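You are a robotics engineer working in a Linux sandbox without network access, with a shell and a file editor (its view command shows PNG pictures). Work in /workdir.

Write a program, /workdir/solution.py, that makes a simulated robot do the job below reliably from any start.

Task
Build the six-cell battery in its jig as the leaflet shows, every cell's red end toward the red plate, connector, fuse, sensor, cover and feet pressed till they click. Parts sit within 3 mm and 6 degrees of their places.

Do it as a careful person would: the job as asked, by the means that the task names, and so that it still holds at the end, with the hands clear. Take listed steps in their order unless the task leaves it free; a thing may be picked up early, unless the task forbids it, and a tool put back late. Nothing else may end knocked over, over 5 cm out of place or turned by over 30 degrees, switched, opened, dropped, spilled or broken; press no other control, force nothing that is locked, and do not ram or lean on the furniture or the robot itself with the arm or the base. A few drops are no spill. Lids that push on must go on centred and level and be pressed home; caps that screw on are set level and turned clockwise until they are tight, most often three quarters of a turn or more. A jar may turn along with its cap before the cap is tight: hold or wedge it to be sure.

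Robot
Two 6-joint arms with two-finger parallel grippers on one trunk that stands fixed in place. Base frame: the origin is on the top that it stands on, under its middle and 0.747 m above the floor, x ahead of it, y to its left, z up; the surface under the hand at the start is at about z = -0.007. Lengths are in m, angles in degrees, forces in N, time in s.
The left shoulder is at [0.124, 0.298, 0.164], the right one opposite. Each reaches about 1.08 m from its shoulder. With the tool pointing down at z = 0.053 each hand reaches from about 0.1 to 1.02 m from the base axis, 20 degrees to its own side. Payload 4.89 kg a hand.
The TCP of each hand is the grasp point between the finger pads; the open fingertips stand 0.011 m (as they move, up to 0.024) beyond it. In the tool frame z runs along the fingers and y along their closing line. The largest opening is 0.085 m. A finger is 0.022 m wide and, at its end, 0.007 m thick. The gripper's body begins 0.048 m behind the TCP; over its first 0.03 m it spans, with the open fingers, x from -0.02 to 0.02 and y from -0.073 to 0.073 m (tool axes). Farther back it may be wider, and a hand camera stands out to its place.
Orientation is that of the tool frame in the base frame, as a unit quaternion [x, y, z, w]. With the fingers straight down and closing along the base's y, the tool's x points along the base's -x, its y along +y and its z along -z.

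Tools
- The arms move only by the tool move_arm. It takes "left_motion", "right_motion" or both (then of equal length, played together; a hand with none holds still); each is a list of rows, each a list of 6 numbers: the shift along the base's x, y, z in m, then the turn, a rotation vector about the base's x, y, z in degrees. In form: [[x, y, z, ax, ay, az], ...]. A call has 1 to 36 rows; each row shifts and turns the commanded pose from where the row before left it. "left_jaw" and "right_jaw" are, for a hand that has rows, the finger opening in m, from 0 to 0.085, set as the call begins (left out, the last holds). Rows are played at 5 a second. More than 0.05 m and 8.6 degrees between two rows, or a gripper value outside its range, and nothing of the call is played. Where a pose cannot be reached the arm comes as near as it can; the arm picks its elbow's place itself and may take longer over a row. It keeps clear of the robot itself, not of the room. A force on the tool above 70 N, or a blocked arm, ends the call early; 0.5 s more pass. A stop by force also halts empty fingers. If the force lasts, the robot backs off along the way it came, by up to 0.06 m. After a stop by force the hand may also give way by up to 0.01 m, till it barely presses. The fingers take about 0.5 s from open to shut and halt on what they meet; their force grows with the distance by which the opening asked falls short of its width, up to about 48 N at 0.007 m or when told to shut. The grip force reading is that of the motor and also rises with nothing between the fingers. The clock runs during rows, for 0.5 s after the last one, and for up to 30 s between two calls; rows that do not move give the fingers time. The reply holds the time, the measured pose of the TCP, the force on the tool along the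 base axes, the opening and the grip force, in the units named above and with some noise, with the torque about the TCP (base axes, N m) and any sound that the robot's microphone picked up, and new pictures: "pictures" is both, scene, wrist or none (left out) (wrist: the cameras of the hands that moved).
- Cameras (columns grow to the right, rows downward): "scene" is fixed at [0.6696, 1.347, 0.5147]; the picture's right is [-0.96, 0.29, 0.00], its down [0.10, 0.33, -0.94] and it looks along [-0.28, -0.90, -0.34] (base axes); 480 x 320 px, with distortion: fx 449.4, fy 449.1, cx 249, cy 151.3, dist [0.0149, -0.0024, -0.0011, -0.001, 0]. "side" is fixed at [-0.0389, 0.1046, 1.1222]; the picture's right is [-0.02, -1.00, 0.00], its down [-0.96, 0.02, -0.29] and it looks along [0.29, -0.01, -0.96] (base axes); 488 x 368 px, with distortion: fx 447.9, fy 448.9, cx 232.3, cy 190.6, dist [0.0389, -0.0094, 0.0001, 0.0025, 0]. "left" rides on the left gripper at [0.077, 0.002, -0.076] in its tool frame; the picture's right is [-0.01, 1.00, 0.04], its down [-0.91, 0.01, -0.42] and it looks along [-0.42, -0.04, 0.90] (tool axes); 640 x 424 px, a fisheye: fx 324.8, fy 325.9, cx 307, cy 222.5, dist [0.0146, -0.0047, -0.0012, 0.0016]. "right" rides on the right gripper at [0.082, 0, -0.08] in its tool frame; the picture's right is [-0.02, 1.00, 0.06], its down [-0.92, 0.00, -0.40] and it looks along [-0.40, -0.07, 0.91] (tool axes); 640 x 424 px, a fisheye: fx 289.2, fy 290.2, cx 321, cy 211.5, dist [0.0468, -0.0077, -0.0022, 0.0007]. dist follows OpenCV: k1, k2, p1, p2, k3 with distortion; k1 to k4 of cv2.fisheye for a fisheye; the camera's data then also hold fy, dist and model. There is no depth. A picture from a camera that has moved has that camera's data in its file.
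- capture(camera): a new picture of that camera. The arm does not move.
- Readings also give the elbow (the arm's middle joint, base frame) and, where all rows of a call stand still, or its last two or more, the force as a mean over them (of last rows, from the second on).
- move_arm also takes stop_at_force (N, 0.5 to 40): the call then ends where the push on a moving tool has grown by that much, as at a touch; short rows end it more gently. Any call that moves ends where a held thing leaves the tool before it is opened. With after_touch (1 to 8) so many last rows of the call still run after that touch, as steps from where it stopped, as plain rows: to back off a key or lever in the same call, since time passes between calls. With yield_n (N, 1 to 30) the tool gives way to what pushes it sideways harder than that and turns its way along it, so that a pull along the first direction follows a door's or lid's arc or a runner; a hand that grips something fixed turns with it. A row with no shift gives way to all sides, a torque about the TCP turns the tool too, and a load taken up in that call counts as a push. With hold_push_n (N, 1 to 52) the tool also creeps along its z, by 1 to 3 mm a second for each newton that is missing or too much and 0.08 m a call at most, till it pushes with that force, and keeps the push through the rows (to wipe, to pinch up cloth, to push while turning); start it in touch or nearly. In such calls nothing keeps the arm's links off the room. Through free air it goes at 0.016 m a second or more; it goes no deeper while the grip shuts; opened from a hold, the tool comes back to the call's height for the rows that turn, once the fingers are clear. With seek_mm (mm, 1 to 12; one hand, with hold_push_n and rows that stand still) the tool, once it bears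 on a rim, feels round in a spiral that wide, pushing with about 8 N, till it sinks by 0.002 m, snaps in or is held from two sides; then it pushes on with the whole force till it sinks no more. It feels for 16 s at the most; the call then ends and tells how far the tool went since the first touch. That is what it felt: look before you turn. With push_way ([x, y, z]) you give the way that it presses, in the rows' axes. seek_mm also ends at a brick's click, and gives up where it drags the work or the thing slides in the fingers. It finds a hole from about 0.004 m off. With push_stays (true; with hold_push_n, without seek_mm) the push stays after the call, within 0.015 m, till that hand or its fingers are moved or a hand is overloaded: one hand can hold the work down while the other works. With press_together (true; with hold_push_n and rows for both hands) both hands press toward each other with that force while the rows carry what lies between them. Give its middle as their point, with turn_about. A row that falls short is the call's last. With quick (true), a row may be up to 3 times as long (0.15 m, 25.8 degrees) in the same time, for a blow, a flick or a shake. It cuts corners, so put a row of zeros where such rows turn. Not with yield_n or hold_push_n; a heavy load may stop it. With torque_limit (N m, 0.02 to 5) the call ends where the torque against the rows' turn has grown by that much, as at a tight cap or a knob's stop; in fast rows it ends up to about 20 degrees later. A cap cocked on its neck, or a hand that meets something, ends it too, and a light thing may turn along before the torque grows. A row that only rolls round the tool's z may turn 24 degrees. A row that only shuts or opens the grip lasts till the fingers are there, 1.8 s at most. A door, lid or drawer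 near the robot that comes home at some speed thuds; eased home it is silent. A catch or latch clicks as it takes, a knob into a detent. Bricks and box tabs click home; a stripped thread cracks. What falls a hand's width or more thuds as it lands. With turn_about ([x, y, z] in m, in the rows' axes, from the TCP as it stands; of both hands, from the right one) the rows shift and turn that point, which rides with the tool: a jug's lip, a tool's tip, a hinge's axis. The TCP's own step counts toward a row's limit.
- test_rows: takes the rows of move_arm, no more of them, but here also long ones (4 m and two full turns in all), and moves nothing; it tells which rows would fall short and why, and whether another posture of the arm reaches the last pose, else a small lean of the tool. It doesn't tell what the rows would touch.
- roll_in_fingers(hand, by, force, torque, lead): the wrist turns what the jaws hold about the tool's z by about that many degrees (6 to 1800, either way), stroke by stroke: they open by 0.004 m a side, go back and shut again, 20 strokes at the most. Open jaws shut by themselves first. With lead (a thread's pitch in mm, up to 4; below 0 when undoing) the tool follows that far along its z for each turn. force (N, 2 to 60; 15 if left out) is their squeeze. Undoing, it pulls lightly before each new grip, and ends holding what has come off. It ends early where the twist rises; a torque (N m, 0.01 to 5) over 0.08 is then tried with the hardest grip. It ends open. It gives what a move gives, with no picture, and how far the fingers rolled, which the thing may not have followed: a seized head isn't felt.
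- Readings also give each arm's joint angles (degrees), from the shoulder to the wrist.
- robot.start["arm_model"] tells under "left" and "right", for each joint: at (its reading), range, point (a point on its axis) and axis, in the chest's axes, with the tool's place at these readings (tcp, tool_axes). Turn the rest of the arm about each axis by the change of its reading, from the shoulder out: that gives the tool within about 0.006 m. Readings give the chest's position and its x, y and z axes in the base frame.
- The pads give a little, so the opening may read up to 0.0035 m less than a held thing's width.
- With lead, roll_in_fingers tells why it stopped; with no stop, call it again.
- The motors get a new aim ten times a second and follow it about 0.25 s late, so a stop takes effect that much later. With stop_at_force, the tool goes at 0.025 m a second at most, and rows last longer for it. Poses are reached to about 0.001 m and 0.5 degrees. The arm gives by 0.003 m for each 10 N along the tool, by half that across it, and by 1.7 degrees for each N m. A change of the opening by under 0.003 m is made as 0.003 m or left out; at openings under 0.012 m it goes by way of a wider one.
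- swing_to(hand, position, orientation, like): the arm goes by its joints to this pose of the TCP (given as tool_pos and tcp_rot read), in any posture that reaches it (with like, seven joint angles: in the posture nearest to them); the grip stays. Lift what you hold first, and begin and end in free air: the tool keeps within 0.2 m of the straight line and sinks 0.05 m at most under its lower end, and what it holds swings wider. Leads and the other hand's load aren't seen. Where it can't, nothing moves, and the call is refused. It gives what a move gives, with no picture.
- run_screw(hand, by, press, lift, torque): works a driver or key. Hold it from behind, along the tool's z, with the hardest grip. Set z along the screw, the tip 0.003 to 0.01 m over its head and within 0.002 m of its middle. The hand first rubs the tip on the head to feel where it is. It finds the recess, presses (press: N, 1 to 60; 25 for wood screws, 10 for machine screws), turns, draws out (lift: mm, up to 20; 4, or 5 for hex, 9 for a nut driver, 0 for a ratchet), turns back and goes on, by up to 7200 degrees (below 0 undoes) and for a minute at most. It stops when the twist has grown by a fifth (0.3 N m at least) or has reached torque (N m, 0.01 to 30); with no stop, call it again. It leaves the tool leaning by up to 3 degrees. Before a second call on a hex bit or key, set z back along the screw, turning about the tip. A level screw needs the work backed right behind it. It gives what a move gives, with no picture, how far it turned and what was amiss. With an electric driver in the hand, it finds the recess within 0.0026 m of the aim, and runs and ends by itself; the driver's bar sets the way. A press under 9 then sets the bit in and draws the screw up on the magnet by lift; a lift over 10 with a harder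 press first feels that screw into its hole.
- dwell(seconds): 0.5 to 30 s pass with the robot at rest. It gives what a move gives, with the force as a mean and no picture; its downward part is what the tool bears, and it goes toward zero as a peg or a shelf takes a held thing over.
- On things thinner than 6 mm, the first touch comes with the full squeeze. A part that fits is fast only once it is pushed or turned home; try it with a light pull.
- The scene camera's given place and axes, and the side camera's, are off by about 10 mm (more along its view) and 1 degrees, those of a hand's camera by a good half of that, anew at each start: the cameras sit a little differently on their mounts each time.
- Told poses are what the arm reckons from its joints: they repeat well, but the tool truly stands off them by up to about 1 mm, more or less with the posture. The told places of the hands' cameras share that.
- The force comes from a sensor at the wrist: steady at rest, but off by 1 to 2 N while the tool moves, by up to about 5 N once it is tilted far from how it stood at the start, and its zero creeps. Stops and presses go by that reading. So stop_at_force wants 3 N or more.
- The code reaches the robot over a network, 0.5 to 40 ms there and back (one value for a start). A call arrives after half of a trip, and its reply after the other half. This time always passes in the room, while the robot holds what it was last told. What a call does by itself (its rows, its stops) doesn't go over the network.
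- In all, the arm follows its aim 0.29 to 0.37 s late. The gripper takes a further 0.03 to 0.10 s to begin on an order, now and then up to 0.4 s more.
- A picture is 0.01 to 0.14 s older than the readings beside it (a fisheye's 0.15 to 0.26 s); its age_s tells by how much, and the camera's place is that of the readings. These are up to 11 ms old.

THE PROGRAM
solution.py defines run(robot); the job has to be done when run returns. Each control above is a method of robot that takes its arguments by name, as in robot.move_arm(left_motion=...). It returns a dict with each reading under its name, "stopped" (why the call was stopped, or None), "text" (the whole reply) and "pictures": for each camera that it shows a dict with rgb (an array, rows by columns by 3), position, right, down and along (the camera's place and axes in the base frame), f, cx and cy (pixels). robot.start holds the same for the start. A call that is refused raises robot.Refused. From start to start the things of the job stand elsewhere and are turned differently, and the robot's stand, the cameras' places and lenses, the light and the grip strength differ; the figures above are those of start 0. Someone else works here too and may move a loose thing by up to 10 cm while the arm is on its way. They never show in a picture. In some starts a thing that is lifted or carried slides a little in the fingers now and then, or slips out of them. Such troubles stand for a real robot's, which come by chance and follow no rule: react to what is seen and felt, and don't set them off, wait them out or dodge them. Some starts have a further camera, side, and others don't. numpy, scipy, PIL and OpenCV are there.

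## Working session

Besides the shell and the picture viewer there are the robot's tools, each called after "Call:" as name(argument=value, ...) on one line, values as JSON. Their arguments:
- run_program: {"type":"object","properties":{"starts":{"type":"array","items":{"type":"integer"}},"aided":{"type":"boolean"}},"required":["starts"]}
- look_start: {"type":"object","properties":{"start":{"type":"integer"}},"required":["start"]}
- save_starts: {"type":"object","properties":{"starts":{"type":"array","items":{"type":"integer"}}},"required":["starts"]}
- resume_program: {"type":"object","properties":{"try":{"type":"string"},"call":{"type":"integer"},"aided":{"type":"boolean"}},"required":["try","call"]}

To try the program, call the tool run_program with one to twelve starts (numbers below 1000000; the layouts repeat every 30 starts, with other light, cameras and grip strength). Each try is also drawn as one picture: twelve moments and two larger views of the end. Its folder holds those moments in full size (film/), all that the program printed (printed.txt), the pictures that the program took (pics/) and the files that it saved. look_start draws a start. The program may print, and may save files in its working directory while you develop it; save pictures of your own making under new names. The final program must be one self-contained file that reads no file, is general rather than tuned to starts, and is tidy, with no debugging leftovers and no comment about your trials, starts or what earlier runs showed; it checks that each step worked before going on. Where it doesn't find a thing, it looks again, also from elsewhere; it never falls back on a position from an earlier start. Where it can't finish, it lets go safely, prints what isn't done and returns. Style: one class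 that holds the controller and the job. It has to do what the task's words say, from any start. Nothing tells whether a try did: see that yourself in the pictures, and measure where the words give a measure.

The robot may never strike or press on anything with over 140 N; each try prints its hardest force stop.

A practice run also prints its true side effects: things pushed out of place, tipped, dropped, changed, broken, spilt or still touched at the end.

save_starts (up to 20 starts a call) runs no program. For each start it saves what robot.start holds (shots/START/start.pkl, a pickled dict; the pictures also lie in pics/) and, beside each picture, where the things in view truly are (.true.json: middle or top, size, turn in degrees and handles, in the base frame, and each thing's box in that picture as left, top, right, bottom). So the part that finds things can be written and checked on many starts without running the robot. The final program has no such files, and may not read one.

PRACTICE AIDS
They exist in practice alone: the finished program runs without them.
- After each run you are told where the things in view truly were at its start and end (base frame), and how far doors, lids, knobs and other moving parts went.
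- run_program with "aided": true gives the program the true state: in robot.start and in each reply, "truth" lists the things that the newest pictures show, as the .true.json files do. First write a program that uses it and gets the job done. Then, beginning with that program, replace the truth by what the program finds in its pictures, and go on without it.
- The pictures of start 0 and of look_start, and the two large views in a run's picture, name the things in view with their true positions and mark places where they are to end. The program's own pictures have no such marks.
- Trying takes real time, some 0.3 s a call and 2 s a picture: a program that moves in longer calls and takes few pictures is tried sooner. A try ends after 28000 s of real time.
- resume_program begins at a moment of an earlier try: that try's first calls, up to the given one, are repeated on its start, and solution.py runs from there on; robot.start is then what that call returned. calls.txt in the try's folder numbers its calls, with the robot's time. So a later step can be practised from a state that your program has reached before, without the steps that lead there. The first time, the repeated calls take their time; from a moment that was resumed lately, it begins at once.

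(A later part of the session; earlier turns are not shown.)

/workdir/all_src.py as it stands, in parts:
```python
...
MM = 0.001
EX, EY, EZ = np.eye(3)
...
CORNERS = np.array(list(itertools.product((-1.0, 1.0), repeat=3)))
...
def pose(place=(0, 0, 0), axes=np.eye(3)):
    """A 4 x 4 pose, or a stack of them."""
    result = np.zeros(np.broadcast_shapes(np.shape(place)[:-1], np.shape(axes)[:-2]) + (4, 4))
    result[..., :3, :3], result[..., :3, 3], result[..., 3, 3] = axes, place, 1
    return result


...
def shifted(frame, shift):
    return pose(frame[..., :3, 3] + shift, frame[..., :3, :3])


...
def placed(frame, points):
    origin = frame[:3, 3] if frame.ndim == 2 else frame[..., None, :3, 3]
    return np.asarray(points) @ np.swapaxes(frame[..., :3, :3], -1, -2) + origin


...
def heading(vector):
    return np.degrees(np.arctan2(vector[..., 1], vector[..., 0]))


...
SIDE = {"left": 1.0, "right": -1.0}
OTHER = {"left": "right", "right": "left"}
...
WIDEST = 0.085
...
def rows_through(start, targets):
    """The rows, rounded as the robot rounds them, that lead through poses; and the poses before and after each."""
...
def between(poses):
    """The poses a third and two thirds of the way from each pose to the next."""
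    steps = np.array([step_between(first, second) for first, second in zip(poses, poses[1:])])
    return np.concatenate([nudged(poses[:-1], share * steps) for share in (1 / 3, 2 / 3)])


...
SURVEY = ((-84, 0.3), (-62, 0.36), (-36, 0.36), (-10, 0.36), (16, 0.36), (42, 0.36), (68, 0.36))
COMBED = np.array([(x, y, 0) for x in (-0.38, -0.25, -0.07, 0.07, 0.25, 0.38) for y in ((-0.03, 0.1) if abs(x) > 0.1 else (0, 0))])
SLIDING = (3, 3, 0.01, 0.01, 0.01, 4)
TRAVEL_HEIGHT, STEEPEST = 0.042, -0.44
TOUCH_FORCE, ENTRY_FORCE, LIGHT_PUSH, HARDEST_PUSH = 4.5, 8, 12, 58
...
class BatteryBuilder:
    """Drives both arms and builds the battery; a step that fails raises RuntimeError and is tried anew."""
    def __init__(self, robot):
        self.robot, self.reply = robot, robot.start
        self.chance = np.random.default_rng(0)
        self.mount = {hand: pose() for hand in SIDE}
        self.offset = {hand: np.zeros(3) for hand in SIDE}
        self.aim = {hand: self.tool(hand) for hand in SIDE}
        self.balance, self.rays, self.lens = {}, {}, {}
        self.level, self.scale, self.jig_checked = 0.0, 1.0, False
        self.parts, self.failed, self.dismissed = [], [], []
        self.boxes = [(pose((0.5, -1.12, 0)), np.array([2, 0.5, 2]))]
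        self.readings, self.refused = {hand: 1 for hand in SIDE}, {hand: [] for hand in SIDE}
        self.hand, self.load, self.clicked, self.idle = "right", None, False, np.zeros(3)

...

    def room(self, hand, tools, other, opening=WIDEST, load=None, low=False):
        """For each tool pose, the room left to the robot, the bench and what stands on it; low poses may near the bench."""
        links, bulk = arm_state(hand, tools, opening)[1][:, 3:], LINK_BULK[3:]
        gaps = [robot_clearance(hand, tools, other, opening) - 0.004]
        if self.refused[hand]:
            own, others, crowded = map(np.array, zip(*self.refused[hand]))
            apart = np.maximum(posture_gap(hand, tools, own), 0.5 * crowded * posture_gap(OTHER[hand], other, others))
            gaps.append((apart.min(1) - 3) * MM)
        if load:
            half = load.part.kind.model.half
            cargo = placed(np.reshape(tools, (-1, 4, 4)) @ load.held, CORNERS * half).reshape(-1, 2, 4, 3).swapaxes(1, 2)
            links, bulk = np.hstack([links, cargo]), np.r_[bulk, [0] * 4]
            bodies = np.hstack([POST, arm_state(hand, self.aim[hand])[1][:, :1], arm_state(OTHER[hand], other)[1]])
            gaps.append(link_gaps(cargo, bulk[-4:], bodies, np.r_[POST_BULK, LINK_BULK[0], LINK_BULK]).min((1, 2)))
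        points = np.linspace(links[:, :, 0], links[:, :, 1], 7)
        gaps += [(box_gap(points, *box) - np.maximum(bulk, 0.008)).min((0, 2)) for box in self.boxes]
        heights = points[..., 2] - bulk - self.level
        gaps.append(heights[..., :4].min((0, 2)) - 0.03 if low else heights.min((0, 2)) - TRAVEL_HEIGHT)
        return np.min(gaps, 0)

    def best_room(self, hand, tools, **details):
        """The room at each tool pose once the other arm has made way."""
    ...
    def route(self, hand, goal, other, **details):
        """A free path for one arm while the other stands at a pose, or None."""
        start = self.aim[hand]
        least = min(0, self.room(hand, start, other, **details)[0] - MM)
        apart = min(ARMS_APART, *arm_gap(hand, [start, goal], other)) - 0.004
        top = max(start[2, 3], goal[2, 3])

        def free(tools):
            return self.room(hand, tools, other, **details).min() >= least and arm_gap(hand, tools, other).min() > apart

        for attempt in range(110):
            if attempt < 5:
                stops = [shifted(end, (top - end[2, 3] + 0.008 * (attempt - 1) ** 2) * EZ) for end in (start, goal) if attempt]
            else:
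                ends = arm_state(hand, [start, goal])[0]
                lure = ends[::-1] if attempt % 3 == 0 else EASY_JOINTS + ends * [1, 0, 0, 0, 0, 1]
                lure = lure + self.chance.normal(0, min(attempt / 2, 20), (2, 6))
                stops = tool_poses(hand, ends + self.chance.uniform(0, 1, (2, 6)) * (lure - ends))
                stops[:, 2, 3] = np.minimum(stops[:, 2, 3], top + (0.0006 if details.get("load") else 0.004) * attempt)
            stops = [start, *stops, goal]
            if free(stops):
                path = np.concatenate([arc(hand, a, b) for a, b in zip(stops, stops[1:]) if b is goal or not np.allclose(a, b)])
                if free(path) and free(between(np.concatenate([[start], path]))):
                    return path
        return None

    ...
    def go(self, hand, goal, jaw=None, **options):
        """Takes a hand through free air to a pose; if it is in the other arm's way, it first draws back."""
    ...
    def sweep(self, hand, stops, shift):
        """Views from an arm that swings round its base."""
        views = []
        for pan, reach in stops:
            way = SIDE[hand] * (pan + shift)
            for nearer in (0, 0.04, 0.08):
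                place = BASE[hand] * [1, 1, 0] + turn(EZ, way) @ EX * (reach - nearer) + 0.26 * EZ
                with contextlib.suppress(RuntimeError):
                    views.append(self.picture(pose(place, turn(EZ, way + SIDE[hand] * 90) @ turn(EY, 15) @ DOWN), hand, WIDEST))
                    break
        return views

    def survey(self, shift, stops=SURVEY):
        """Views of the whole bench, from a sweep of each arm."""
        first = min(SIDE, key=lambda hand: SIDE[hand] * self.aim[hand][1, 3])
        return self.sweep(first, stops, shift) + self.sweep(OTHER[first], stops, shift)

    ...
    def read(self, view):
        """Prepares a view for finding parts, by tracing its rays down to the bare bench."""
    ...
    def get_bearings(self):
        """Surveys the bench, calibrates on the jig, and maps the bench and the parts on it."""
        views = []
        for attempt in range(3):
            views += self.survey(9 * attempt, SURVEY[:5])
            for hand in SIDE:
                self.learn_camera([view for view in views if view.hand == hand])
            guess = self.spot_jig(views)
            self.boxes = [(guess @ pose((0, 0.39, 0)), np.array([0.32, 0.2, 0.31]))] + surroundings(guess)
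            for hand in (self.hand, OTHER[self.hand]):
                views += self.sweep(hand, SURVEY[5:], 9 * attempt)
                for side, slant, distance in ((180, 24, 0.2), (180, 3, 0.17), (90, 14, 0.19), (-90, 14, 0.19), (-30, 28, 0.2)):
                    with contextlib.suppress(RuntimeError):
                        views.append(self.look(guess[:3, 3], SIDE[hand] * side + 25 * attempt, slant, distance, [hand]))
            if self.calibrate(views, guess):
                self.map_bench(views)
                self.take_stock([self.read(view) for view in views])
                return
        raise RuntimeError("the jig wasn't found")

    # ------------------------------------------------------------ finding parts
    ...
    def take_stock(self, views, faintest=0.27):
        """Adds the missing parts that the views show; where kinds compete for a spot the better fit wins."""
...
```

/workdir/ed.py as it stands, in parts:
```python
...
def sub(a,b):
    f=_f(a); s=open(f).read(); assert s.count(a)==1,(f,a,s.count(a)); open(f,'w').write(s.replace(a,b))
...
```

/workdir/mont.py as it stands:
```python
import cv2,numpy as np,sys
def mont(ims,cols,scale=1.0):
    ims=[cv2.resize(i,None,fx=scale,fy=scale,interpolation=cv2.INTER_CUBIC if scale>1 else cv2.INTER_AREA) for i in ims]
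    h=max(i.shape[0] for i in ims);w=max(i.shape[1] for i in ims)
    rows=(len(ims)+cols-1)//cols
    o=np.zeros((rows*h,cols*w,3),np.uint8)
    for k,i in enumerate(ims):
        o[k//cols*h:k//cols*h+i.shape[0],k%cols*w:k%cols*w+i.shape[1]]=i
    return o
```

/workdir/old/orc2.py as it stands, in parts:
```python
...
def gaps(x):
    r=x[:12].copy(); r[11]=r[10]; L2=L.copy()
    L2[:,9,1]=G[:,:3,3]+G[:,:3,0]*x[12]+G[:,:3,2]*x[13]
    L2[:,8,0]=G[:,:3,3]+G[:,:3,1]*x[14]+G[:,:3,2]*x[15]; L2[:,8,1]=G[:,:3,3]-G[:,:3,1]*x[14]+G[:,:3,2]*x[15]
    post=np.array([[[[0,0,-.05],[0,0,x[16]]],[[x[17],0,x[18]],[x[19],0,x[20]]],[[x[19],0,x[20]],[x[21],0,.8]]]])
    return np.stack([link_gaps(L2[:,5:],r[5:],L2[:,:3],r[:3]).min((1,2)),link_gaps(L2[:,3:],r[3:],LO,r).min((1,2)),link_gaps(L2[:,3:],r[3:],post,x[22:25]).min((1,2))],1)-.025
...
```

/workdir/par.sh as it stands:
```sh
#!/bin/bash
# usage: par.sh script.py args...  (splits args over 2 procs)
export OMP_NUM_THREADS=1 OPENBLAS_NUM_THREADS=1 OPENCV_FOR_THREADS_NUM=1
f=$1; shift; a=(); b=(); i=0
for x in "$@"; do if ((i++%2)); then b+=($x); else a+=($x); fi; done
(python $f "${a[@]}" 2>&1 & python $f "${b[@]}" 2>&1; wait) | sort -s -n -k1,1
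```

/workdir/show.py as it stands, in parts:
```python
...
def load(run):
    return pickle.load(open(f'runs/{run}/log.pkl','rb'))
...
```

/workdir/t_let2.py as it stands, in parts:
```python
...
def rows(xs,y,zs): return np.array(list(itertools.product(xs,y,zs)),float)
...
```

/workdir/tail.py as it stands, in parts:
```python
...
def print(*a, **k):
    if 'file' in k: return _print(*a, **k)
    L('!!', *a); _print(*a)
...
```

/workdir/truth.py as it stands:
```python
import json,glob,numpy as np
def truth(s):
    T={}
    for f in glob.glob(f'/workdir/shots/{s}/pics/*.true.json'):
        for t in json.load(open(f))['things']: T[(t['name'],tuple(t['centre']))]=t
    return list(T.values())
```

```bash
cd /workdir; cat tail.py; cat leaf.py; cat t_route.py | head -50; ls runs | tail -20; ls runs/021_start68; head -20 runs/021_start68/calls.txt
```

```text
# ---- development tail
import pickle, time, traceback, sys, glob
np.set_printoptions(precision=1, suppress=True, linewidth=200)
_LOG = open('log.txt', 'w'); _T0 = time.time(); _S = Record(n=0, t=0.0, views=0, truth={}, B=None)
import re
def L(*a): print('%d %.0fs' % (_S.n, _S.t), re.sub(r'\.(?=[ \]])', '', re.sub(r'\s+', ' ', ' '.join(map(str, a)))).replace('[ ', '[').replace(' ]', ']'), file=_LOG, flush=True)
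_print = print
def print(*a, **k):
    if 'file' in k: return _print(*a, **k)
    L('!!', *a); _print(*a)
class Spy:
    def __init__(s, r): s.r = r; s.start = r.start; s.Refused = r.Refused
    def __getattr__(s, name):
        def call(*a, **k):
            r = getattr(s.r, name)(*a, **k); _S.n += 1; _S.t = r.get('time', _S.t)
            if r.get('truth') and r.get('pictures'): _S.truth = r['truth']
            if name == 'test_rows':
                if 'fall short' in r['text']: L('  test', r['text'][:260])
            else:
                h = 'left' if 'left_motion' in k else 'right'
                why = str(r['stopped'] or '').replace('the force on the tool changed by as much as was asked', 'TOUCH').split('; the commanded')[0].split('hand): ')[-1]
                extra = {x: r[x] for x in r if not x.startswith(('left', 'right', 'chest', 'stop')) and x not in ('text', 'time', 'pictures', 'truth', 'head pan, tilt') and r[x]}
                if extra or why not in ('', 'TOUCH') or 'hold_push_n' in k or (h + '_jaw' in k and not np.any(k[h + '_motion'])) or np.linalg.norm(r[h + '_contact_force']) > 8:
                    L('    ', h[0], ' '.join('%s %g' % (x[-6:], round(v, 4)) for x, v in k.items() if isinstance(v, (int, float))), np.array(r[h + '_tool_pos']) * 1000, 'F', np.array(r[h + '_contact_force']).round(), 'open %.1f/%.0f' % (r[h + '_opening'] * 1000, r[h + '_grasp_force']), why, extra or '')
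            return r
        return call
def _true(name, frame):
    c = [t for t in _S.truth if name in t['name']]
    if not c: return ''
    t = min(c, key=lambda t: np.linalg.norm(frame[:3, 3] - t['centre']))
    return 'est-true %s yaw %.0f tilt %s' % ((frame[:3, 3] - t['centre']) * 1000, wrapped(heading(frame[:3, 0]) - t['yaw']), t['tilt'])
def _d(a, b): return np.r_[(b - a)[:3, 3] * 1000, turn_between(a, b)]
def _wrap(name):
    def deco(f):
        old = getattr(BatteryBuilder, name); setattr(BatteryBuilder, name, lambda B, *a, **k: f(B, lambda: old(B, *a, **k), *a)); return f
    return deco
def _state(B):
    d = {k: v for k, v in vars(B).items() if k not in ('robot', 'reply') + _BIG}
    d['parts'] = [altered(p, kind=p.kind.name, views=[]) for p in B.parts]
    if B.load: d['load'] = altered(B.load, part=[p is B.load.part for p in B.parts].index(True))
    return d
_BIG = ('ground', 'paint', 'fussy', 'surface', 'rays', 'kinds', 'jig_shape', 'footing', 'rim', 'bare', 'fixed')
@_wrap('picture')
def _(B, f, *a):
    v = f(); _S.views += 1; fr = sys._getframe(); names = []
    while fr: names.append(fr.f_code.co_name); fr = fr.f_back
    tag = [n for n in names if hasattr(BatteryBuilder, n) and n not in ('picture', 'look')][0]
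    w = altered(v, png=cv2.imencode('.png', v.image.astype(np.uint8))[1], tag=tag, n=_S.n, truth=_S.truth, state=_state(B)); del w.image, w.lit, w.clear
    with open('views.bin', 'ab') as o: pickle.dump(w, o)
    return v
@_wrap('get_bearings')
def _(B, f):
    f(); import zlib; open('big.bin', 'wb').write(zlib.compress(pickle.dumps({k: getattr(B, k) for k in _BIG[:5]}), 1))
    L('scale %.4f level %.1f' % (B.scale, B.level * 1000), 'jig', B.jig[:3, 3] * 1000, '%.1f' % heading(B.jig[:3, 0]), 'offset', B.offset['left'] * 1000)
@_wrap('take_stock')
def _(B, f, *a):
    n = len(B.parts); f(); L('stock', '; '.join('%s %s %.2f' % (p.kind.name[:5], (p.frame[:2, 3] * 1000).astype(int), p.trust) for p in B.parts[n:]), 'MISSING', [k for k in B.kinds if B.missing(k)])
@_wrap('advance')
def _(B, f, part, *a):
    pickle.dump(_state(B), open('state_%d.pkl' % _S.n, 'wb')); L('==', part.kind.name, part.frame[:3, 3] * 1000, 'wall %.0f' % (time.time() - _T0)); return f()
@_wrap('examine')
def _(B, f, part, *a):
    f(); L('  examined up', part.frame[2, :3], _true(part.kind.name, part.frame))
@_wrap('confirm')
def _(B, f, part, *a):
    o = part.frame; f(); L('  confirmed', _d(o, part.frame), _true(part.kind.name, part.frame))
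@_wrap('pick')
def _(B, f, p):
    L('  plan', p.hand, 'seat', p.seat, 'w %.0f/%.0f' % (p.width * 1000, p.opening * 1000), 'tilt %.0f>%.0f' % tuple(np.degrees(np.arccos(-min(1, max(-1, (x @ p.grasp)[2, 2])))) for x in (p.part.frame, p.goal)), 'tip', placed(p.grasp, tip_reach(p.width) * EZ) * 1000, p.goal[:3, 3] * 1000); return f()
@_wrap('sight_load')
def _(B, f, v, *a):
    o = B.load.held; r = f(); L('  load', _d(o, B.load.held), 'sup', r and round(r, 2), _true(B.load.part.kind.name, v.tool @ B.load.held)); return r
@_wrap('sight_jig')
def _(B, f, *a):
    r = f(); s = B.fitted('shell'); L('  jig', _d(B.jig, r @ B.jig), 'shell', _d(B.jig, s[0].frame)[[0, 1, 5]] if s else ''); return r
@_wrap('lower')
def _(B, f, goal, *a):
    r = f(); L('  lower', r if r is None else '%.1f' % (r * 1000), 'err', _d(goal, B.tool(B.hand))[:3]); return r
def run(robot):
    B = _S.B = BatteryBuilder(Spy(robot))
    if RESUME:
        import zlib, shutil
        d = glob.glob('/workdir/runs/%s*' % RESUME[0])[0]; _S.n = RESUME[1]; shutil.copy(d + '/big.bin', '.')
        vars(B).update(pickle.load(open(d + '/state_%d.pkl' % RESUME[1], 'rb'))); vars(B).update(pickle.loads(zlib.decompress(open(d + '/big.bin', 'rb').read())))
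        B.kinds, B.jig_shape = part_kinds(B.scale), jig_model(B.scale)
        for p in B.parts: p.kind = B.kinds[p.kind]
        B.bare = B.ground; B.map_battery()
        B.get_bearings = lambda: None
    try: (globals().get('probe') or BatteryBuilder.build)(B)
    except Exception as e: L('EXC', repr(e), [(f.name, f.lineno) for f in traceback.extract_tb(e.__traceback__) if f.name not in ('_', '<lambda>')]); _print('EXC', repr(e))
    T = robot.capture(camera='scene').get('truth') or []; T = T + [t for t in _S.truth if all(np.linalg.norm(np.subtract(t['centre'], u['centre'])) > .003 for u in T)]
    sh = [t for t in T if 'shell' in t['name']]
    if sh and hasattr(B, 'kinds'):
        F = pose(sh[0]['centre'], turn(EZ, sh[0]['yaw'])); out = ['shell %s' % _d(shifted(B.jig, B.kinds['shell'].model.half[2] * EZ), F)[[0, 1, 2, 5]]]
        for n, k in list(B.kinds.items())[1:]:
            for t in [t for t in T if n in t['name']]:
                p = placed(inverse(F), t['centre']); d = min((p - s[:3, 3] for s in k.seats), key=np.linalg.norm)
                out.append('%s %s y%.0f t%s' % (n[:5], d * 1000, wrapped(t['yaw'] - sh[0]['yaw']), t['tilt']))
        L('FINAL', '; '.join(out))
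    L('done wall %.0f cpu %.0f' % (time.time() - _T0, time.process_time()))
"""leaf.py NNN.. : how far the leaflet moved between the first and last scene picture (mm)"""
from rv import *
import json
for pat in sys.argv[1:]:
  for d in sorted(glob.glob('runs/%s*'%pat)):
    ps=sorted(glob.glob(d+'/pics/*_scene.png'),key=lambda f:int(os.path.basename(f).split('_')[0])); st=glob.glob(d+'/state_*')
    if len(ps)<2 or not st: continue
    F,h=pickle.load(open(st[0],'rb'))['boxes'][0]; j=json.load(open(ps[0][:-3]+'json'))
    P=(placed(F,outline((-.19,.19),(-.13,.13),.04))-j['position'])@np.array([j['right'],j['down'],j['along']]).T; px=P[:,:2]/P[:,2:]*j['f']+(j['cx'],j['cy'])
    a,b=(cv2.imread(p,0) for p in (ps[0],ps[-1])); m=cv2.fillConvexPoly(np.zeros_like(a),px.astype(np.int32),1)
    b=np.uint8(np.clip(b*(np.median(a[m>0])/np.median(b[m>0])),0,255)) if m.any() else b
    p=cv2.goodFeaturesToTrack(a,40,.05,3,mask=m)
    if p is None: print(d[5:8],d[14:],'?',end=' | '); continue
    q,ok,_=cv2.calcOpticalFlowPyrLK(a,b,p,None,winSize=(11,11),maxLevel=2); print(d[5:8],d[14:],'%.1f'%(np.percentile(np.linalg.norm(q-p,axis=-1),35)*P[:,2].mean()/j['f']*1000),end=' | ')
"""random awkward places: looks + plan chains with routes (no robot)"""
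from rv import *
seed=int(sys.argv[1]); rng=np.random.default_rng(seed); run=('015_start51','015_start44','016_start32','015_start34','016_start36','016_start33')[seed%6]
fs=sorted(int(f.split('_')[-1][:-4]) for f in glob.glob(rdir(run)+'/state_*')); B=next(b for b in (state(run,k) for k in fs) if b.fitted('shell'))
vars(B).pop("parks",0); B.refused={h:[] for h in SIDE}; B.failed=[]
op={h:WIDEST for h in SIDE}; rows=[0]
def move(hand,targets=(),jaw=None,**k):
    if len(targets): r,p=rows_through(B.aim[hand],targets); B.aim[hand]=p[-1]; rows[0]+=len(r)
    if jaw is not None: op[hand]=jaw
B.move=move; B.passable=lambda *a:True; B.opening=op.get; B.picture=lambda goal,hand,jaw:B.go(hand,goal,jaw)
shell=B.fitted('shell'); bad=0; t0=time.time(); N=int(os.environ.get('K',28)); names=os.environ.get('N','cell,link plate,board,connector,fuse,sensor,foot').split(','); L=[]; DR=[]
for it in range(N):
    k=B.kinds[names[it%len(names)]]
    while True:
        w=rng.integers(4); r=rng.uniform(.095,float(os.environ.get('RM',.24))) if w<2 else rng.uniform(.075,.17) if w==2 else rng.uniform(.2,.5); a=rng.uniform(-90,90)
        c=(BASE[('left','right')[w]]*[1,1,0] if w<2 else 0)+turn(EZ,a)@EX*r; ri=rng.integers(len(k.rests)); fl=k.flips[rng.integers(len(k.flips))] if os.environ.get('F') else np.eye(3)
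        F=B.settled(k.model,pose(c,turn(EZ,rng.uniform(0,360))@k.rests[ri]@fl)); P=placed(F,k.model.corners)
        if np.ptp(under(B.ground,placed(F,1.02*k.model.corners)))<.001 and min(np.linalg.norm(P[:,:2]-BASE[h][:2],axis=1).min() for h in SIDE)>.085 and np.linalg.norm(P[:,:2],axis=1).min()>.06 and F[2,3]<B.level+.025 and under(B.paint,P).min()>0: break
    p=Record(kind=k,frame=F,seat=None,presses=0); B.parts=shell+[p]; out=[]; why=''; B.load=None
    for step in range(6):
        try:
            s=rng.uniform(0,360); why='look'
            for way,sl in ((0,38),(90,20),(180,38)) if not os.environ.get('NOLOOK') else (): B.look(p.frame[:3,3],s+way,sl,.15)
            why='plan'; m=B.plan(p,p.frame); out.append(show(m))
            if not m:
                d=B.drags(p); DR.append(k.name[:4])
                if not d: break
                why='draggo'; B.go(d[0][0],B.hovering(d[0][1],.015),0); p.frame=shifted(p.frame,d[0][2]); why='long'; continue
            why='hover'; hv=B.hovering(p.frame@m.grasp,.015); B.go(m.hand,hv,m.opening); op[m.hand]=m.width
            if not m.taker and m.width: why='carry'; B.load=altered(m,held=inverse(m.grasp)); B.go(m.hand,B.hovering(m.goal@m.grasp,.015)); B.load=None
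        except RuntimeError:
            if why in('carry','hover'):
                h=m.hand; g=hv if why=='hover' else B.hovering(m.goal@m.grasp,.015); o=OTHER[h]; kw=dict(opening=op[h] if why=='carry' else m.opening,load=B.load)
                print(seed,'  J',arm_state(h,[B.aim[h],g])[0].round().tolist(),'other',arm_state(o,B.aim[o])[0].round(),'room start %.0f'%(1000*B.room(h,B.aim[h],B.aim[o],**kw)[0]),[(round(1000*B.room(h,g,pk,**kw)[0]),B.route(o,pk,B.aim[h]) is not None,B.route(h,g,pk,**kw) is not None) for pk in [B.aim[o],*B.parks(o)]])
            break
        why='long'
        if m.seat is not None: why=''; break
        p.frame=m.goal
    L.append(len(out))
    if why: bad+=1; print(seed,why,k.name,'LRPF'[w],'r%.0f a%.0f'%(r*1000,a),'yaw %.0f'%(wrapped(heading(F[:3,0])-a)%180),'up',F[2,:3].round().astype(int),len(out),out[-1:] if why!='plan' else '',flush=True)
print(99,seed,'scale %.2f'%B.scale,bad,'/',N,np.bincount(L),DR,'rows',rows[0],'%.0fs'%(time.time()-t0))
018_start0
019_start52
019_start54
019_start56
019_start57
019_start58
019_start59
020_start60
020_start61
020_start62
020_start63
020_start64
020_start65
020_start66
021_start67
021_start68
021_start70
021_start71
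021_start72
021_start73
calls.txt
film
film.png
log.txt
pics
printed.txt
solution.py
views.bin
1 0.1 s test_rows
2 0.1 s test_rows
3 4.2 s move_arm
4 4.2 s test_rows
5 4.3 s test_rows
6 6.2 s move_arm
7 6.2 s test_rows
8 6.2 s test_rows
9 8.1 s move_arm
10 8.2 s test_rows
11 8.2 s test_rows
12 10.1 s move_arm
13 10.2 s test_rows
14 10.2 s test_rows
15 12.1 s move_arm
16 12.2 s test_rows
17 12.2 s test_rows
18 15.7 s move_arm
19 15.7 s test_rows
20 15.7 s test_rows
```

```bash
cd /workdir; cat > t_sp.py <<'E'
import pickle,glob,numpy as np,json
for s in range(30):
    d=pickle.load(open(f'shots/{s}/start.pkl','rb'))
    print(s,np.round(d['left_tool_pos'],3),np.round(d['right_tool_pos'],3),np.round(d['left_tcp_rot'],2),np.round(d['right_tcp_rot'],2))
E
python t_sp.py; cat rv.py
```

```text
0 [0.445 0.469 0.261] [0.474 0.017 0.252] [ 0.  1. -0. -0.] [0. 1. 0. 0.]
1 [0.426 0.62  0.24 ] [0.387 0.03  0.322] [0. 1. 0. 0.] [0. 1. 0. 0.]
2 [0.614 0.218 0.269] [ 0.598 -0.218  0.308] [0. 1. 0. 0.] [ 0.  1. -0.  0.]
3 [0.546 0.13  0.292] [ 0.521 -0.381  0.253] [0. 1. 0. 0.] [0. 1. 0. 0.]
4 [0.556 0.075 0.3  ] [ 0.485 -0.377  0.322] [-0.  1.  0.  0.] [0. 1. 0. 0.]
5 [0.591 0.266 0.335] [ 0.635 -0.263  0.294] [0. 1. 0. 0.] [-0.  1.  0.  0.]
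6 [0.515 0.223 0.266] [ 0.518 -0.216  0.3  ] [0. 1. 0. 0.] [ 0.  1.  0. -0.]
7 [0.644 0.069 0.239] [ 0.468 -0.812  0.282] [0. 1. 0. 0.] [0. 1. 0. 0.]
8 [0.609 0.43  0.306] [ 0.549 -0.119  0.258] [0. 1. 0. 0.] [0. 1. 0. 0.]
9 [0.352 0.504 0.258] [0.474 0.028 0.258] [0. 1. 0. 0.] [0. 1. 0. 0.]
10 [0.535 0.168 0.238] [ 0.366 -0.845  0.304] [0. 1. 0. 0.] [ 0.  1.  0. -0.]
11 [0.5   0.254 0.288] [ 0.528 -0.19   0.309] [0. 1. 0. 0.] [0. 1. 0. 0.]
12 [ 0.472 -0.046  0.265] [ 0.166 -0.801  0.282] [0. 1. 0. 0.] [ 0.  1.  0. -0.]
13 [ 0.473 -0.027  0.284] [ 0.515 -0.618  0.328] [0. 1. 0. 0.] [0. 1. 0. 0.]
14 [0.3   0.774 0.318] [0.466 0.09  0.282] [0. 1. 0. 0.] [-0.  1.  0.  0.]
15 [0.559 0.049 0.263] [ 0.62  -0.417  0.321] [0. 1. 0. 0.] [0. 1. 0. 0.]
16 [0.522 0.206 0.237] [ 0.54  -0.15   0.273] [ 0.  1. -0.  0.] [0. 1. 0. 0.]
17 [ 0.561 -0.013  0.336] [ 0.171 -0.811  0.247] [0. 1. 0. 0.] [ 0.  1. -0.  0.]
18 [0.541 0.148 0.247] [ 0.515 -0.221  0.247] [-0.  1.  0.  0.] [0. 1. 0. 0.]
19 [0.517 0.394 0.267] [ 0.558 -0.057  0.342] [0. 1. 0. 0.] [ 0.  1. -0.  0.]
20 [0.626 0.231 0.324] [ 0.607 -0.399  0.335] [-0.  1.  0. -0.] [0. 1. 0. 0.]
21 [0.555 0.081 0.307] [ 0.479 -0.292  0.24 ] [0. 1. 0. 0.] [0. 1. 0. 0.]
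22 [0.503 0.248 0.306] [ 0.53  -0.182  0.289] [-0.  1.  0.  0.] [0. 1. 0. 0.]
23 [0.528 0.192 0.247] [ 0.652 -0.325  0.266] [0. 1. 0. 0.] [0. 1. 0. 0.]
24 [0.474 0.001 0.259] [ 0.586 -0.418  0.262] [-0.  1.  0.  0.] [-0.  1.  0.  0.]
25 [0.536 0.164 0.294] [ 0.58  -0.432  0.303] [0. 1. 0. 0.] [0. 1. 0. 0.]
26 [0.522 0.204 0.292] [ 0.631 -0.166  0.265] [0. 1. 0. 0.] [0. 1. 0. 0.]
27 [0.544 0.304 0.256] [ 0.553 -0.096  0.316] [ 0.  1. -0.  0.] [0. 1. 0. 0.]
28 [0.56  0.023 0.241] [ 0.489 -0.462  0.275] [0. 1. 0. 0.] [-0.  1.  0.  0.]
29 [0.514 0.468 0.235] [ 0.558 -0.058  0.286] [0. 1. 0. 0.] [ 0.  1.  0. -0.]
"""replay helpers for runs with views.bin"""
from dev import *
import zlib
def rdir(run): return sorted(glob.glob('/workdir/runs/%s*'%run))[0]
def rviews(run):
    out=[]
    with open(rdir(run)+'/views.bin','rb') as f:
        while True:
            try: out.append(pickle.load(f))
            except EOFError: return out
_K={}
def builder(run,v):
    B=BatteryBuilder.__new__(BatteryBuilder); st=pickle.loads(pickle.dumps(v.state if hasattr(v,'state') else v)); vars(B).update(st)
    if run not in _K: _K.clear(); _K[run]=dict(pickle.loads(zlib.decompress(open(rdir(run)+'/big.bin','rb').read())),kinds=part_kinds(B.scale),jig_shape=jig_model(B.scale))
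    vars(B).update(_K[run])
    for p in B.parts: p.kind=B.kinds[p.kind]
    vars(B).pop('parks',0); vars(B).setdefault('dismissed',[]); B.bare=B.ground; B.map_battery(); vars(B).setdefault('refused',{h:[] for h in SIDE})
    for p in B.parts: vars(p).setdefault('presses',0); vars(p).setdefault('trust',.6)
    if B.load: B.load.part=B.parts[B.load.part]
    return B
def tnear(v,name,p):
    c=[t for t in v.truth if name in t['name']]
    return min(c,key=lambda t:np.linalg.norm(p-np.array(t['centre']))) if c else None
def sheet(ims,cols,name):
    h=max(i.shape[0] for i in ims); w=max(i.shape[1] for i in ims); ims=[np.pad(i,((0,h-i.shape[0]+2),(0,w-i.shape[1]+2),(0,0))) for i in ims]
    ims+=[ims[0]*0]*(-len(ims)%cols); cv2.imwrite('/workdir/v/%s.png'%name,np.vstack([np.hstack(ims[k:k+cols]) for k in range(0,len(ims),cols)]))
def state(run,n): return builder(run,pickle.load(open(rdir(run)+'/state_%d.pkl'%n,'rb')))
def near(B,name,xy): return min([p for p in B.parts if name in p.kind.name],key=lambda p:np.linalg.norm(p.frame[:2,3]*1000-xy))
def show(p): return 'NONE' if not p else '%s seat %s w %.0f/%.0f tilt %.0f>%.0f tip %s m %.2f'%((p.hand[0],p.seat,p.width*1000,p.opening*1000)+tuple(np.degrees(np.arccos(-np.clip((x@p.grasp)[2,2],-1,1))) for x in (p.part.frame,p.goal))+((placed(p.grasp,tip_reach(p.width)*EZ)*1000).round(),getattr(p,'merit',0)))
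```

```bash
cd /workdir; cat dev.py | head -20; cat ed.py; cat > t_lb.py <<'E'
from rv import *
out={}
for d in sorted(glob.glob('runs/0[12]*')):
    st=glob.glob(d+'/state_*')
    if not st or int(d[5:8])<15: continue
    S=pickle.load(open(st[0],'rb')); s=int(d.split('start')[1])
    F,h=S['boxes'][0]; P=placed(F,CORNERS*h)
    out[s%30]=(S['boxes'],S['jig'],S['level'],d)
for s,(b,j,l,d) in sorted(out.items()):
    F,h=b[0]; P=placed(F,CORNERS*h); top=P[P[:,2]>.2]
    print(s,d[5:8],len(b),'jig',(j[:3,3]*1000).round(),round(heading(j[:3,0])),'xmin %.0f y %.0f..%.0f'%(P[:,0].min()*1000,P[:,1].min()*1000,P[:,1].max()*1000),'top %.0f x %.0f..%.0f'%(P[:,2].max()*1000,top[:,0].min()*1000,top[:,0].max()*1000))
pickle.dump(out,open('layouts.pkl','wb'))
E
python t_lb.py
```

```text
import glob,pickle,sys,time,os
with open('/tmp/all_src%d'%os.getpid(),'w') as _o: _o.write(''.join(open(f).read() for f in sorted(glob.glob('/workdir/src/*.py'))))
os.replace('/tmp/all_src%d'%os.getpid(),'/workdir/all_src.py')
from all_src import *
from mont import mont
from truth import truth
np.set_printoptions(precision=2,suppress=True,linewidth=170)
def gam(a,g=0.6): return (255*(np.clip(a,0,255)/255.)**g).astype(np.uint8)
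def oldviews(run):
    CAL=np.load('cal0.npy'); out=[]
    for tag,h,r in pickle.load(open(f'runs/{run}/log.pkl','rb')):
        p=r['pictures'][h]; told=pose(p['position'],Rotation.from_matrix(np.stack([p['right'],p['down'],p['along']],1)).as_matrix())
        v=Record(hand=h,tag=tag,told=told,camera=told@nudged(pose(),CAL[0 if h=='right' else 1][11:]),image=p['rgb'].astype(np.float32),focal=np.array([p['f'],p['fy']]),centre=np.array([p['cx'],p['cy']]),distortion=p['dist'])
        v.lit=np.ones((424,640),np.float32); v.clear=v.lit.copy()
        if h+'_tool_pos' in r:
            v.tool=pose(r[h+'_tool_pos'],Rotation.from_quat(r[h+'_tcp_rot']).as_matrix()); v.opening=r[h+'_opening']
            for _,c in gripper_solids(v.opening): blank_out(v,placed(v.tool,c*MM))
        out.append(v)
    return out
def draw(v,items,size=400,g=.7,pad=12,masked=True,centre=None):
import glob
def _f(a):
    c=[f for f in sorted(glob.glob('/workdir/src/*.py'))+['/workdir/tail.py'] if a in open(f).read()]; assert len(c)==1,(a,c); return c[0]
def sub(a,b):
    f=_f(a); s=open(f).read(); assert s.count(a)==1,(f,a,s.count(a)); open(f,'w').write(s.replace(a,b))
def put(new,old=None):
    """replace the function/method with the name of new's first def (or old) by new"""
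    import re
    new=new.strip('\n')+'\n'; m=re.search(r'^( *)def (\w+)\(',new,re.M); ind=m.group(1); head='\n'+ind+'def '+(old or m.group(2))+'('
    c=[f for f in sorted(glob.glob('/workdir/src/*.py')) if head in open(f).read()]; assert len(c)==1,(head,c)
    s=open(c[0]).read(); i=s.index(head)+1; L=s[i:].split('\n'); k=1
    while k<len(L) and (not L[k].strip() or L[k].startswith(ind+' ')): k+=1
    while not L[k-1].strip(): k-=1
    open(c[0],'w').write(s[:i]+new+'\n'.join(L[k:]))
0 020 4 jig [329. 110.   2.] -92 xmin 524 y -189..243 top 253 x 675..773
1 020 4 jig [242. -17.  10.] -87 xmin 418 y -261..183 top 270 x 573..673
2 020 4 jig [328.  61.   3.] -100 xmin 479 y -243..245 top 275 x 639..794
3 020 4 jig [266. -18.   5.] -104 xmin 395 y -339..150 top 269 x 547..739
4 020 4 jig [ 341. -154.    8.] -89 xmin 521 y -459..-9 top 261 x 671..805
5 020 4 jig [343.  58.   6.] -99 xmin 494 y -236..205 top 255 x 642..769
6 020 4 jig [328.  68.   9.] -101 xmin 509 y -197..247 top 259 x 657..786
7 021 4 jig [ 321. -141.    1.] -96 xmin 485 y -419..38 top 262 x 640..763
10 021 4 jig [260. -56.   1.] -93 xmin 431 y -276..205 top 273 x 591..732
11 021 4 jig [287.   0.   3.] -79 xmin 451 y -203..274 top 268 x 608..762
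12 021 4 jig [ 258. -114.    6.] -85 xmin 436 y -316..133 top 262 x 588..709
13 021 4 jig [307. -75.   3.] -75 xmin 401 y -101..386 top 264 x 551..753
14 015 3 jig [276. 183.   9.] -78 xmin 403 y 67..544 top 272 x 557..718
15 017 3 jig [ 286. -123.    8.] -96 xmin 454 y -405..66 top 271 x 608..755
16 017 3 jig [316.  30.   7.] -86 xmin 502 y -177..279 top 270 x 658..769
18 016 3 jig [318. -54.   5.] -96 xmin 499 y -345..103 top 268 x 656..751
20 017 3 jig [316. -46.   5.] -84 xmin 488 y -263..195 top 268 x 644..758
21 016 3 jig [308. -52.   3.] -95 xmin 468 y -317..155 top 266 x 623..770
22 019 3 jig [332.  41.   9.] -97 xmin 468 y -241..227 top 272 x 623..761
23 017 3 jig [327.  58.   8.] -91 xmin 504 y -177..266 top 270 x 661..746
24 019 3 jig [277. -94.   3.] -79 xmin 483 y -353..119 top 266 x 637..786
25 017 3 jig [ 334. -103.    4.] -86 xmin 513 y -309..156 top 267 x 669..800
26 019 3 jig [332. -30.   8.] -98 xmin 502 y -313..144 top 271 x 658..771
27 019 3 jig [302.  24.   1.] -100 xmin 478 y -237..242 top 264 x 631..799
28 019 3 jig [312. -48.   3.] -79 xmin 464 y -191..286 top 266 x 617..778
29 019 3 jig [256.  48.   5.] -96 xmin 428 y -295..173 top 268 x 583..721
```

```bash
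cd /workdir; cat > e1.py <<'E'
from ed import *
sub('''        self.boxes = [(pose((0.5, -1.12, 0)), np.array([2, 0.5, 2]))]
''','''        self.boxes = UNSEEN
''')
sub('''SLIDING = (3,''','''UNSEEN = [(pose((0.5, -1.12, 0)), np.array([2, 0.5, 2])), (pose((1, 0, 0)), np.array([0.5, 2, 0.28]))]
SLIDING = (3,''')
sub('''TRAVEL_HEIGHT, STEEPEST = 0.042, -0.44''','''BLIND_HEIGHT, TRAVEL_HEIGHT, STEEPEST = 0.34, 0.042, -0.44''')
sub('''    def room(self, hand, tools, other, opening=WIDEST, load=None, low=False):
        """For each tool pose, the room left to the robot, the bench and what stands on it; low poses may near the bench."""''',
'''    def gaps(self, hand, tools, other, opening=WIDEST, load=None, low=False):
        """For each tool pose, the gaps left to the robot, the bench and what stands on it; low poses may near the bench."""''')
sub('''        return np.min(gaps, 0)

    def best_room''','''        return np.array(gaps)

    def room(self, hand, tools, other, opening=WIDEST, **details):
        return self.gaps(hand, tools, other, opening, **details).min(0)

    def best_room''')
sub('''        least = min(0, self.room(hand, start, other, **details)[0] - MM)''','''        least = np.minimum(self.gaps(hand, start, other, **details) - MM, 0)''')
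sub('''self.room(hand, tools, other, **details).min() >= least and''','''(self.gaps(hand, tools, other, **details) >= least).all() and''')
sub('''        views = []
        for attempt in range(3):
            views += self.survey(9''','''        views = []
        for hand in SIDE:
            with contextlib.suppress(RuntimeError):
                self.move(hand, [shifted(self.aim[hand], max(BLIND_HEIGHT - self.aim[hand][2, 3], MM) * EZ)])
        for attempt in range(3):
            views += self.survey(9''')
E
python e1.py; cat > t_start.py <<'E'
"""first blind moves against the real leaflet boxes, random start poses"""
from rv import *
LAY=pickle.load(open('layouts.pkl','rb')); seed=int(sys.argv[1]); rng=np.random.default_rng(seed); worst=[]; miss=0
for s,(boxes,jig,level,d) in sorted(LAY.items()):
    st=pickle.load(open(f'shots/{s}/start.pkl','rb'))
    T=BatteryBuilder(Record(start=st)); T.boxes=boxes; T.level=-1
    for it in range(2):
        while True:
            r=dict(st)
            for h in SIDE:
                p=np.array(st[h+'_tool_pos'])+rng.normal(0,.07,3); p[0]=min(p[0],.7); p[2]=rng.uniform(.235,.3); r[h+'_tool_pos']=p
            B=BatteryBuilder(Record(start=r)); g0={h:T.gaps(h,B.aim[h],B.aim[OTHER[h]])[:,0] for h in SIDE}
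            if min(g[1:].min() for g in g0.values())>-.012 and min(g[0] for g in g0.values())>0: break
        low={h:1 for h in SIDE}; rows=[0]
        def move(hand,targets=(),jaw=None,**k):
            if len(targets):
                rr,p=rows_through(B.aim[hand],targets); B.aim[hand]=p[-1]; rows[0]+=len(rr); p=np.concatenate([p,between(p)])
                low[hand]=min(low[hand],(T.gaps(hand,p,B.aim[OTHER[hand]])-np.minimum(g0[hand],0)[:,None])[1:].min())
        B.move=move; B.passable=lambda *a:True; B.picture=lambda goal,hand,jaw:(B.go(hand,goal,jaw),goal)[1]
        for h in SIDE: move(h,[shifted(B.aim[h],max(BLIND_HEIGHT-B.aim[h][2,3],MM)*EZ)])
        v=B.survey(0,SURVEY[:5]); worst.append(min(low.values()))
        if len(v)<10 or worst[-1]<-.001: print(s,len(v),{h:(round(low[h]*1000),r[h+'_tool_pos']) for h in SIDE},rows)
        if s==0 and it==0: print(np.array([x[:2,3] for x in v]).T)
print(seed,np.sort(worst)[:10]*1000)
E
time ./par.sh t_start.py 0 1
```

```text
[[ 0.09  0.23  0.35  0.41  0.33  0.09  0.23  0.35  0.41  0.41]
 [-0.12 -0.1  -0.21 -0.36 -0.5   0.12  0.1   0.21  0.36  0.52]]
[[ 0.09  0.23  0.35  0.41  0.33  0.09  0.23  0.35  0.41  0.41]
 [-0.12 -0.1  -0.21 -0.36 -0.5   0.12  0.1   0.21  0.36  0.52]]
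0 [0.   0.   0.   0.   0.63 2.28 4.97 6.49 8.36 8.46]
1 [0.   0.   0.   0.   0.   1.62 2.87 3.26 6.21 6.62]
real	0m12.780s
user	0m24.999s
sys	0m0.123s
```

```bash
cd /workdir; cat > e1.py <<'E'
from ed import *
sub('''                self.take_stock([self.read(view) for view in views])
                return
        raise RuntimeError("the jig wasn't found")''','''                self.take_stock([self.read(view) for view in views])
                return
            self.boxes = UNSEEN
        raise RuntimeError("the jig wasn't found")''')
E
python e1.py; time K=20 ./par.sh t_route.py 0 1 2 3
```

```text
99 1 scale 1.08 0 / 20 [ 0 12  3  5] [] rows 2793 72s
99 0 scale 0.95 0 / 20 [ 0 10  6  4] [] rows 2922 76s
real	1m23.780s
user	2m41.317s
sys	0m0.864s
```

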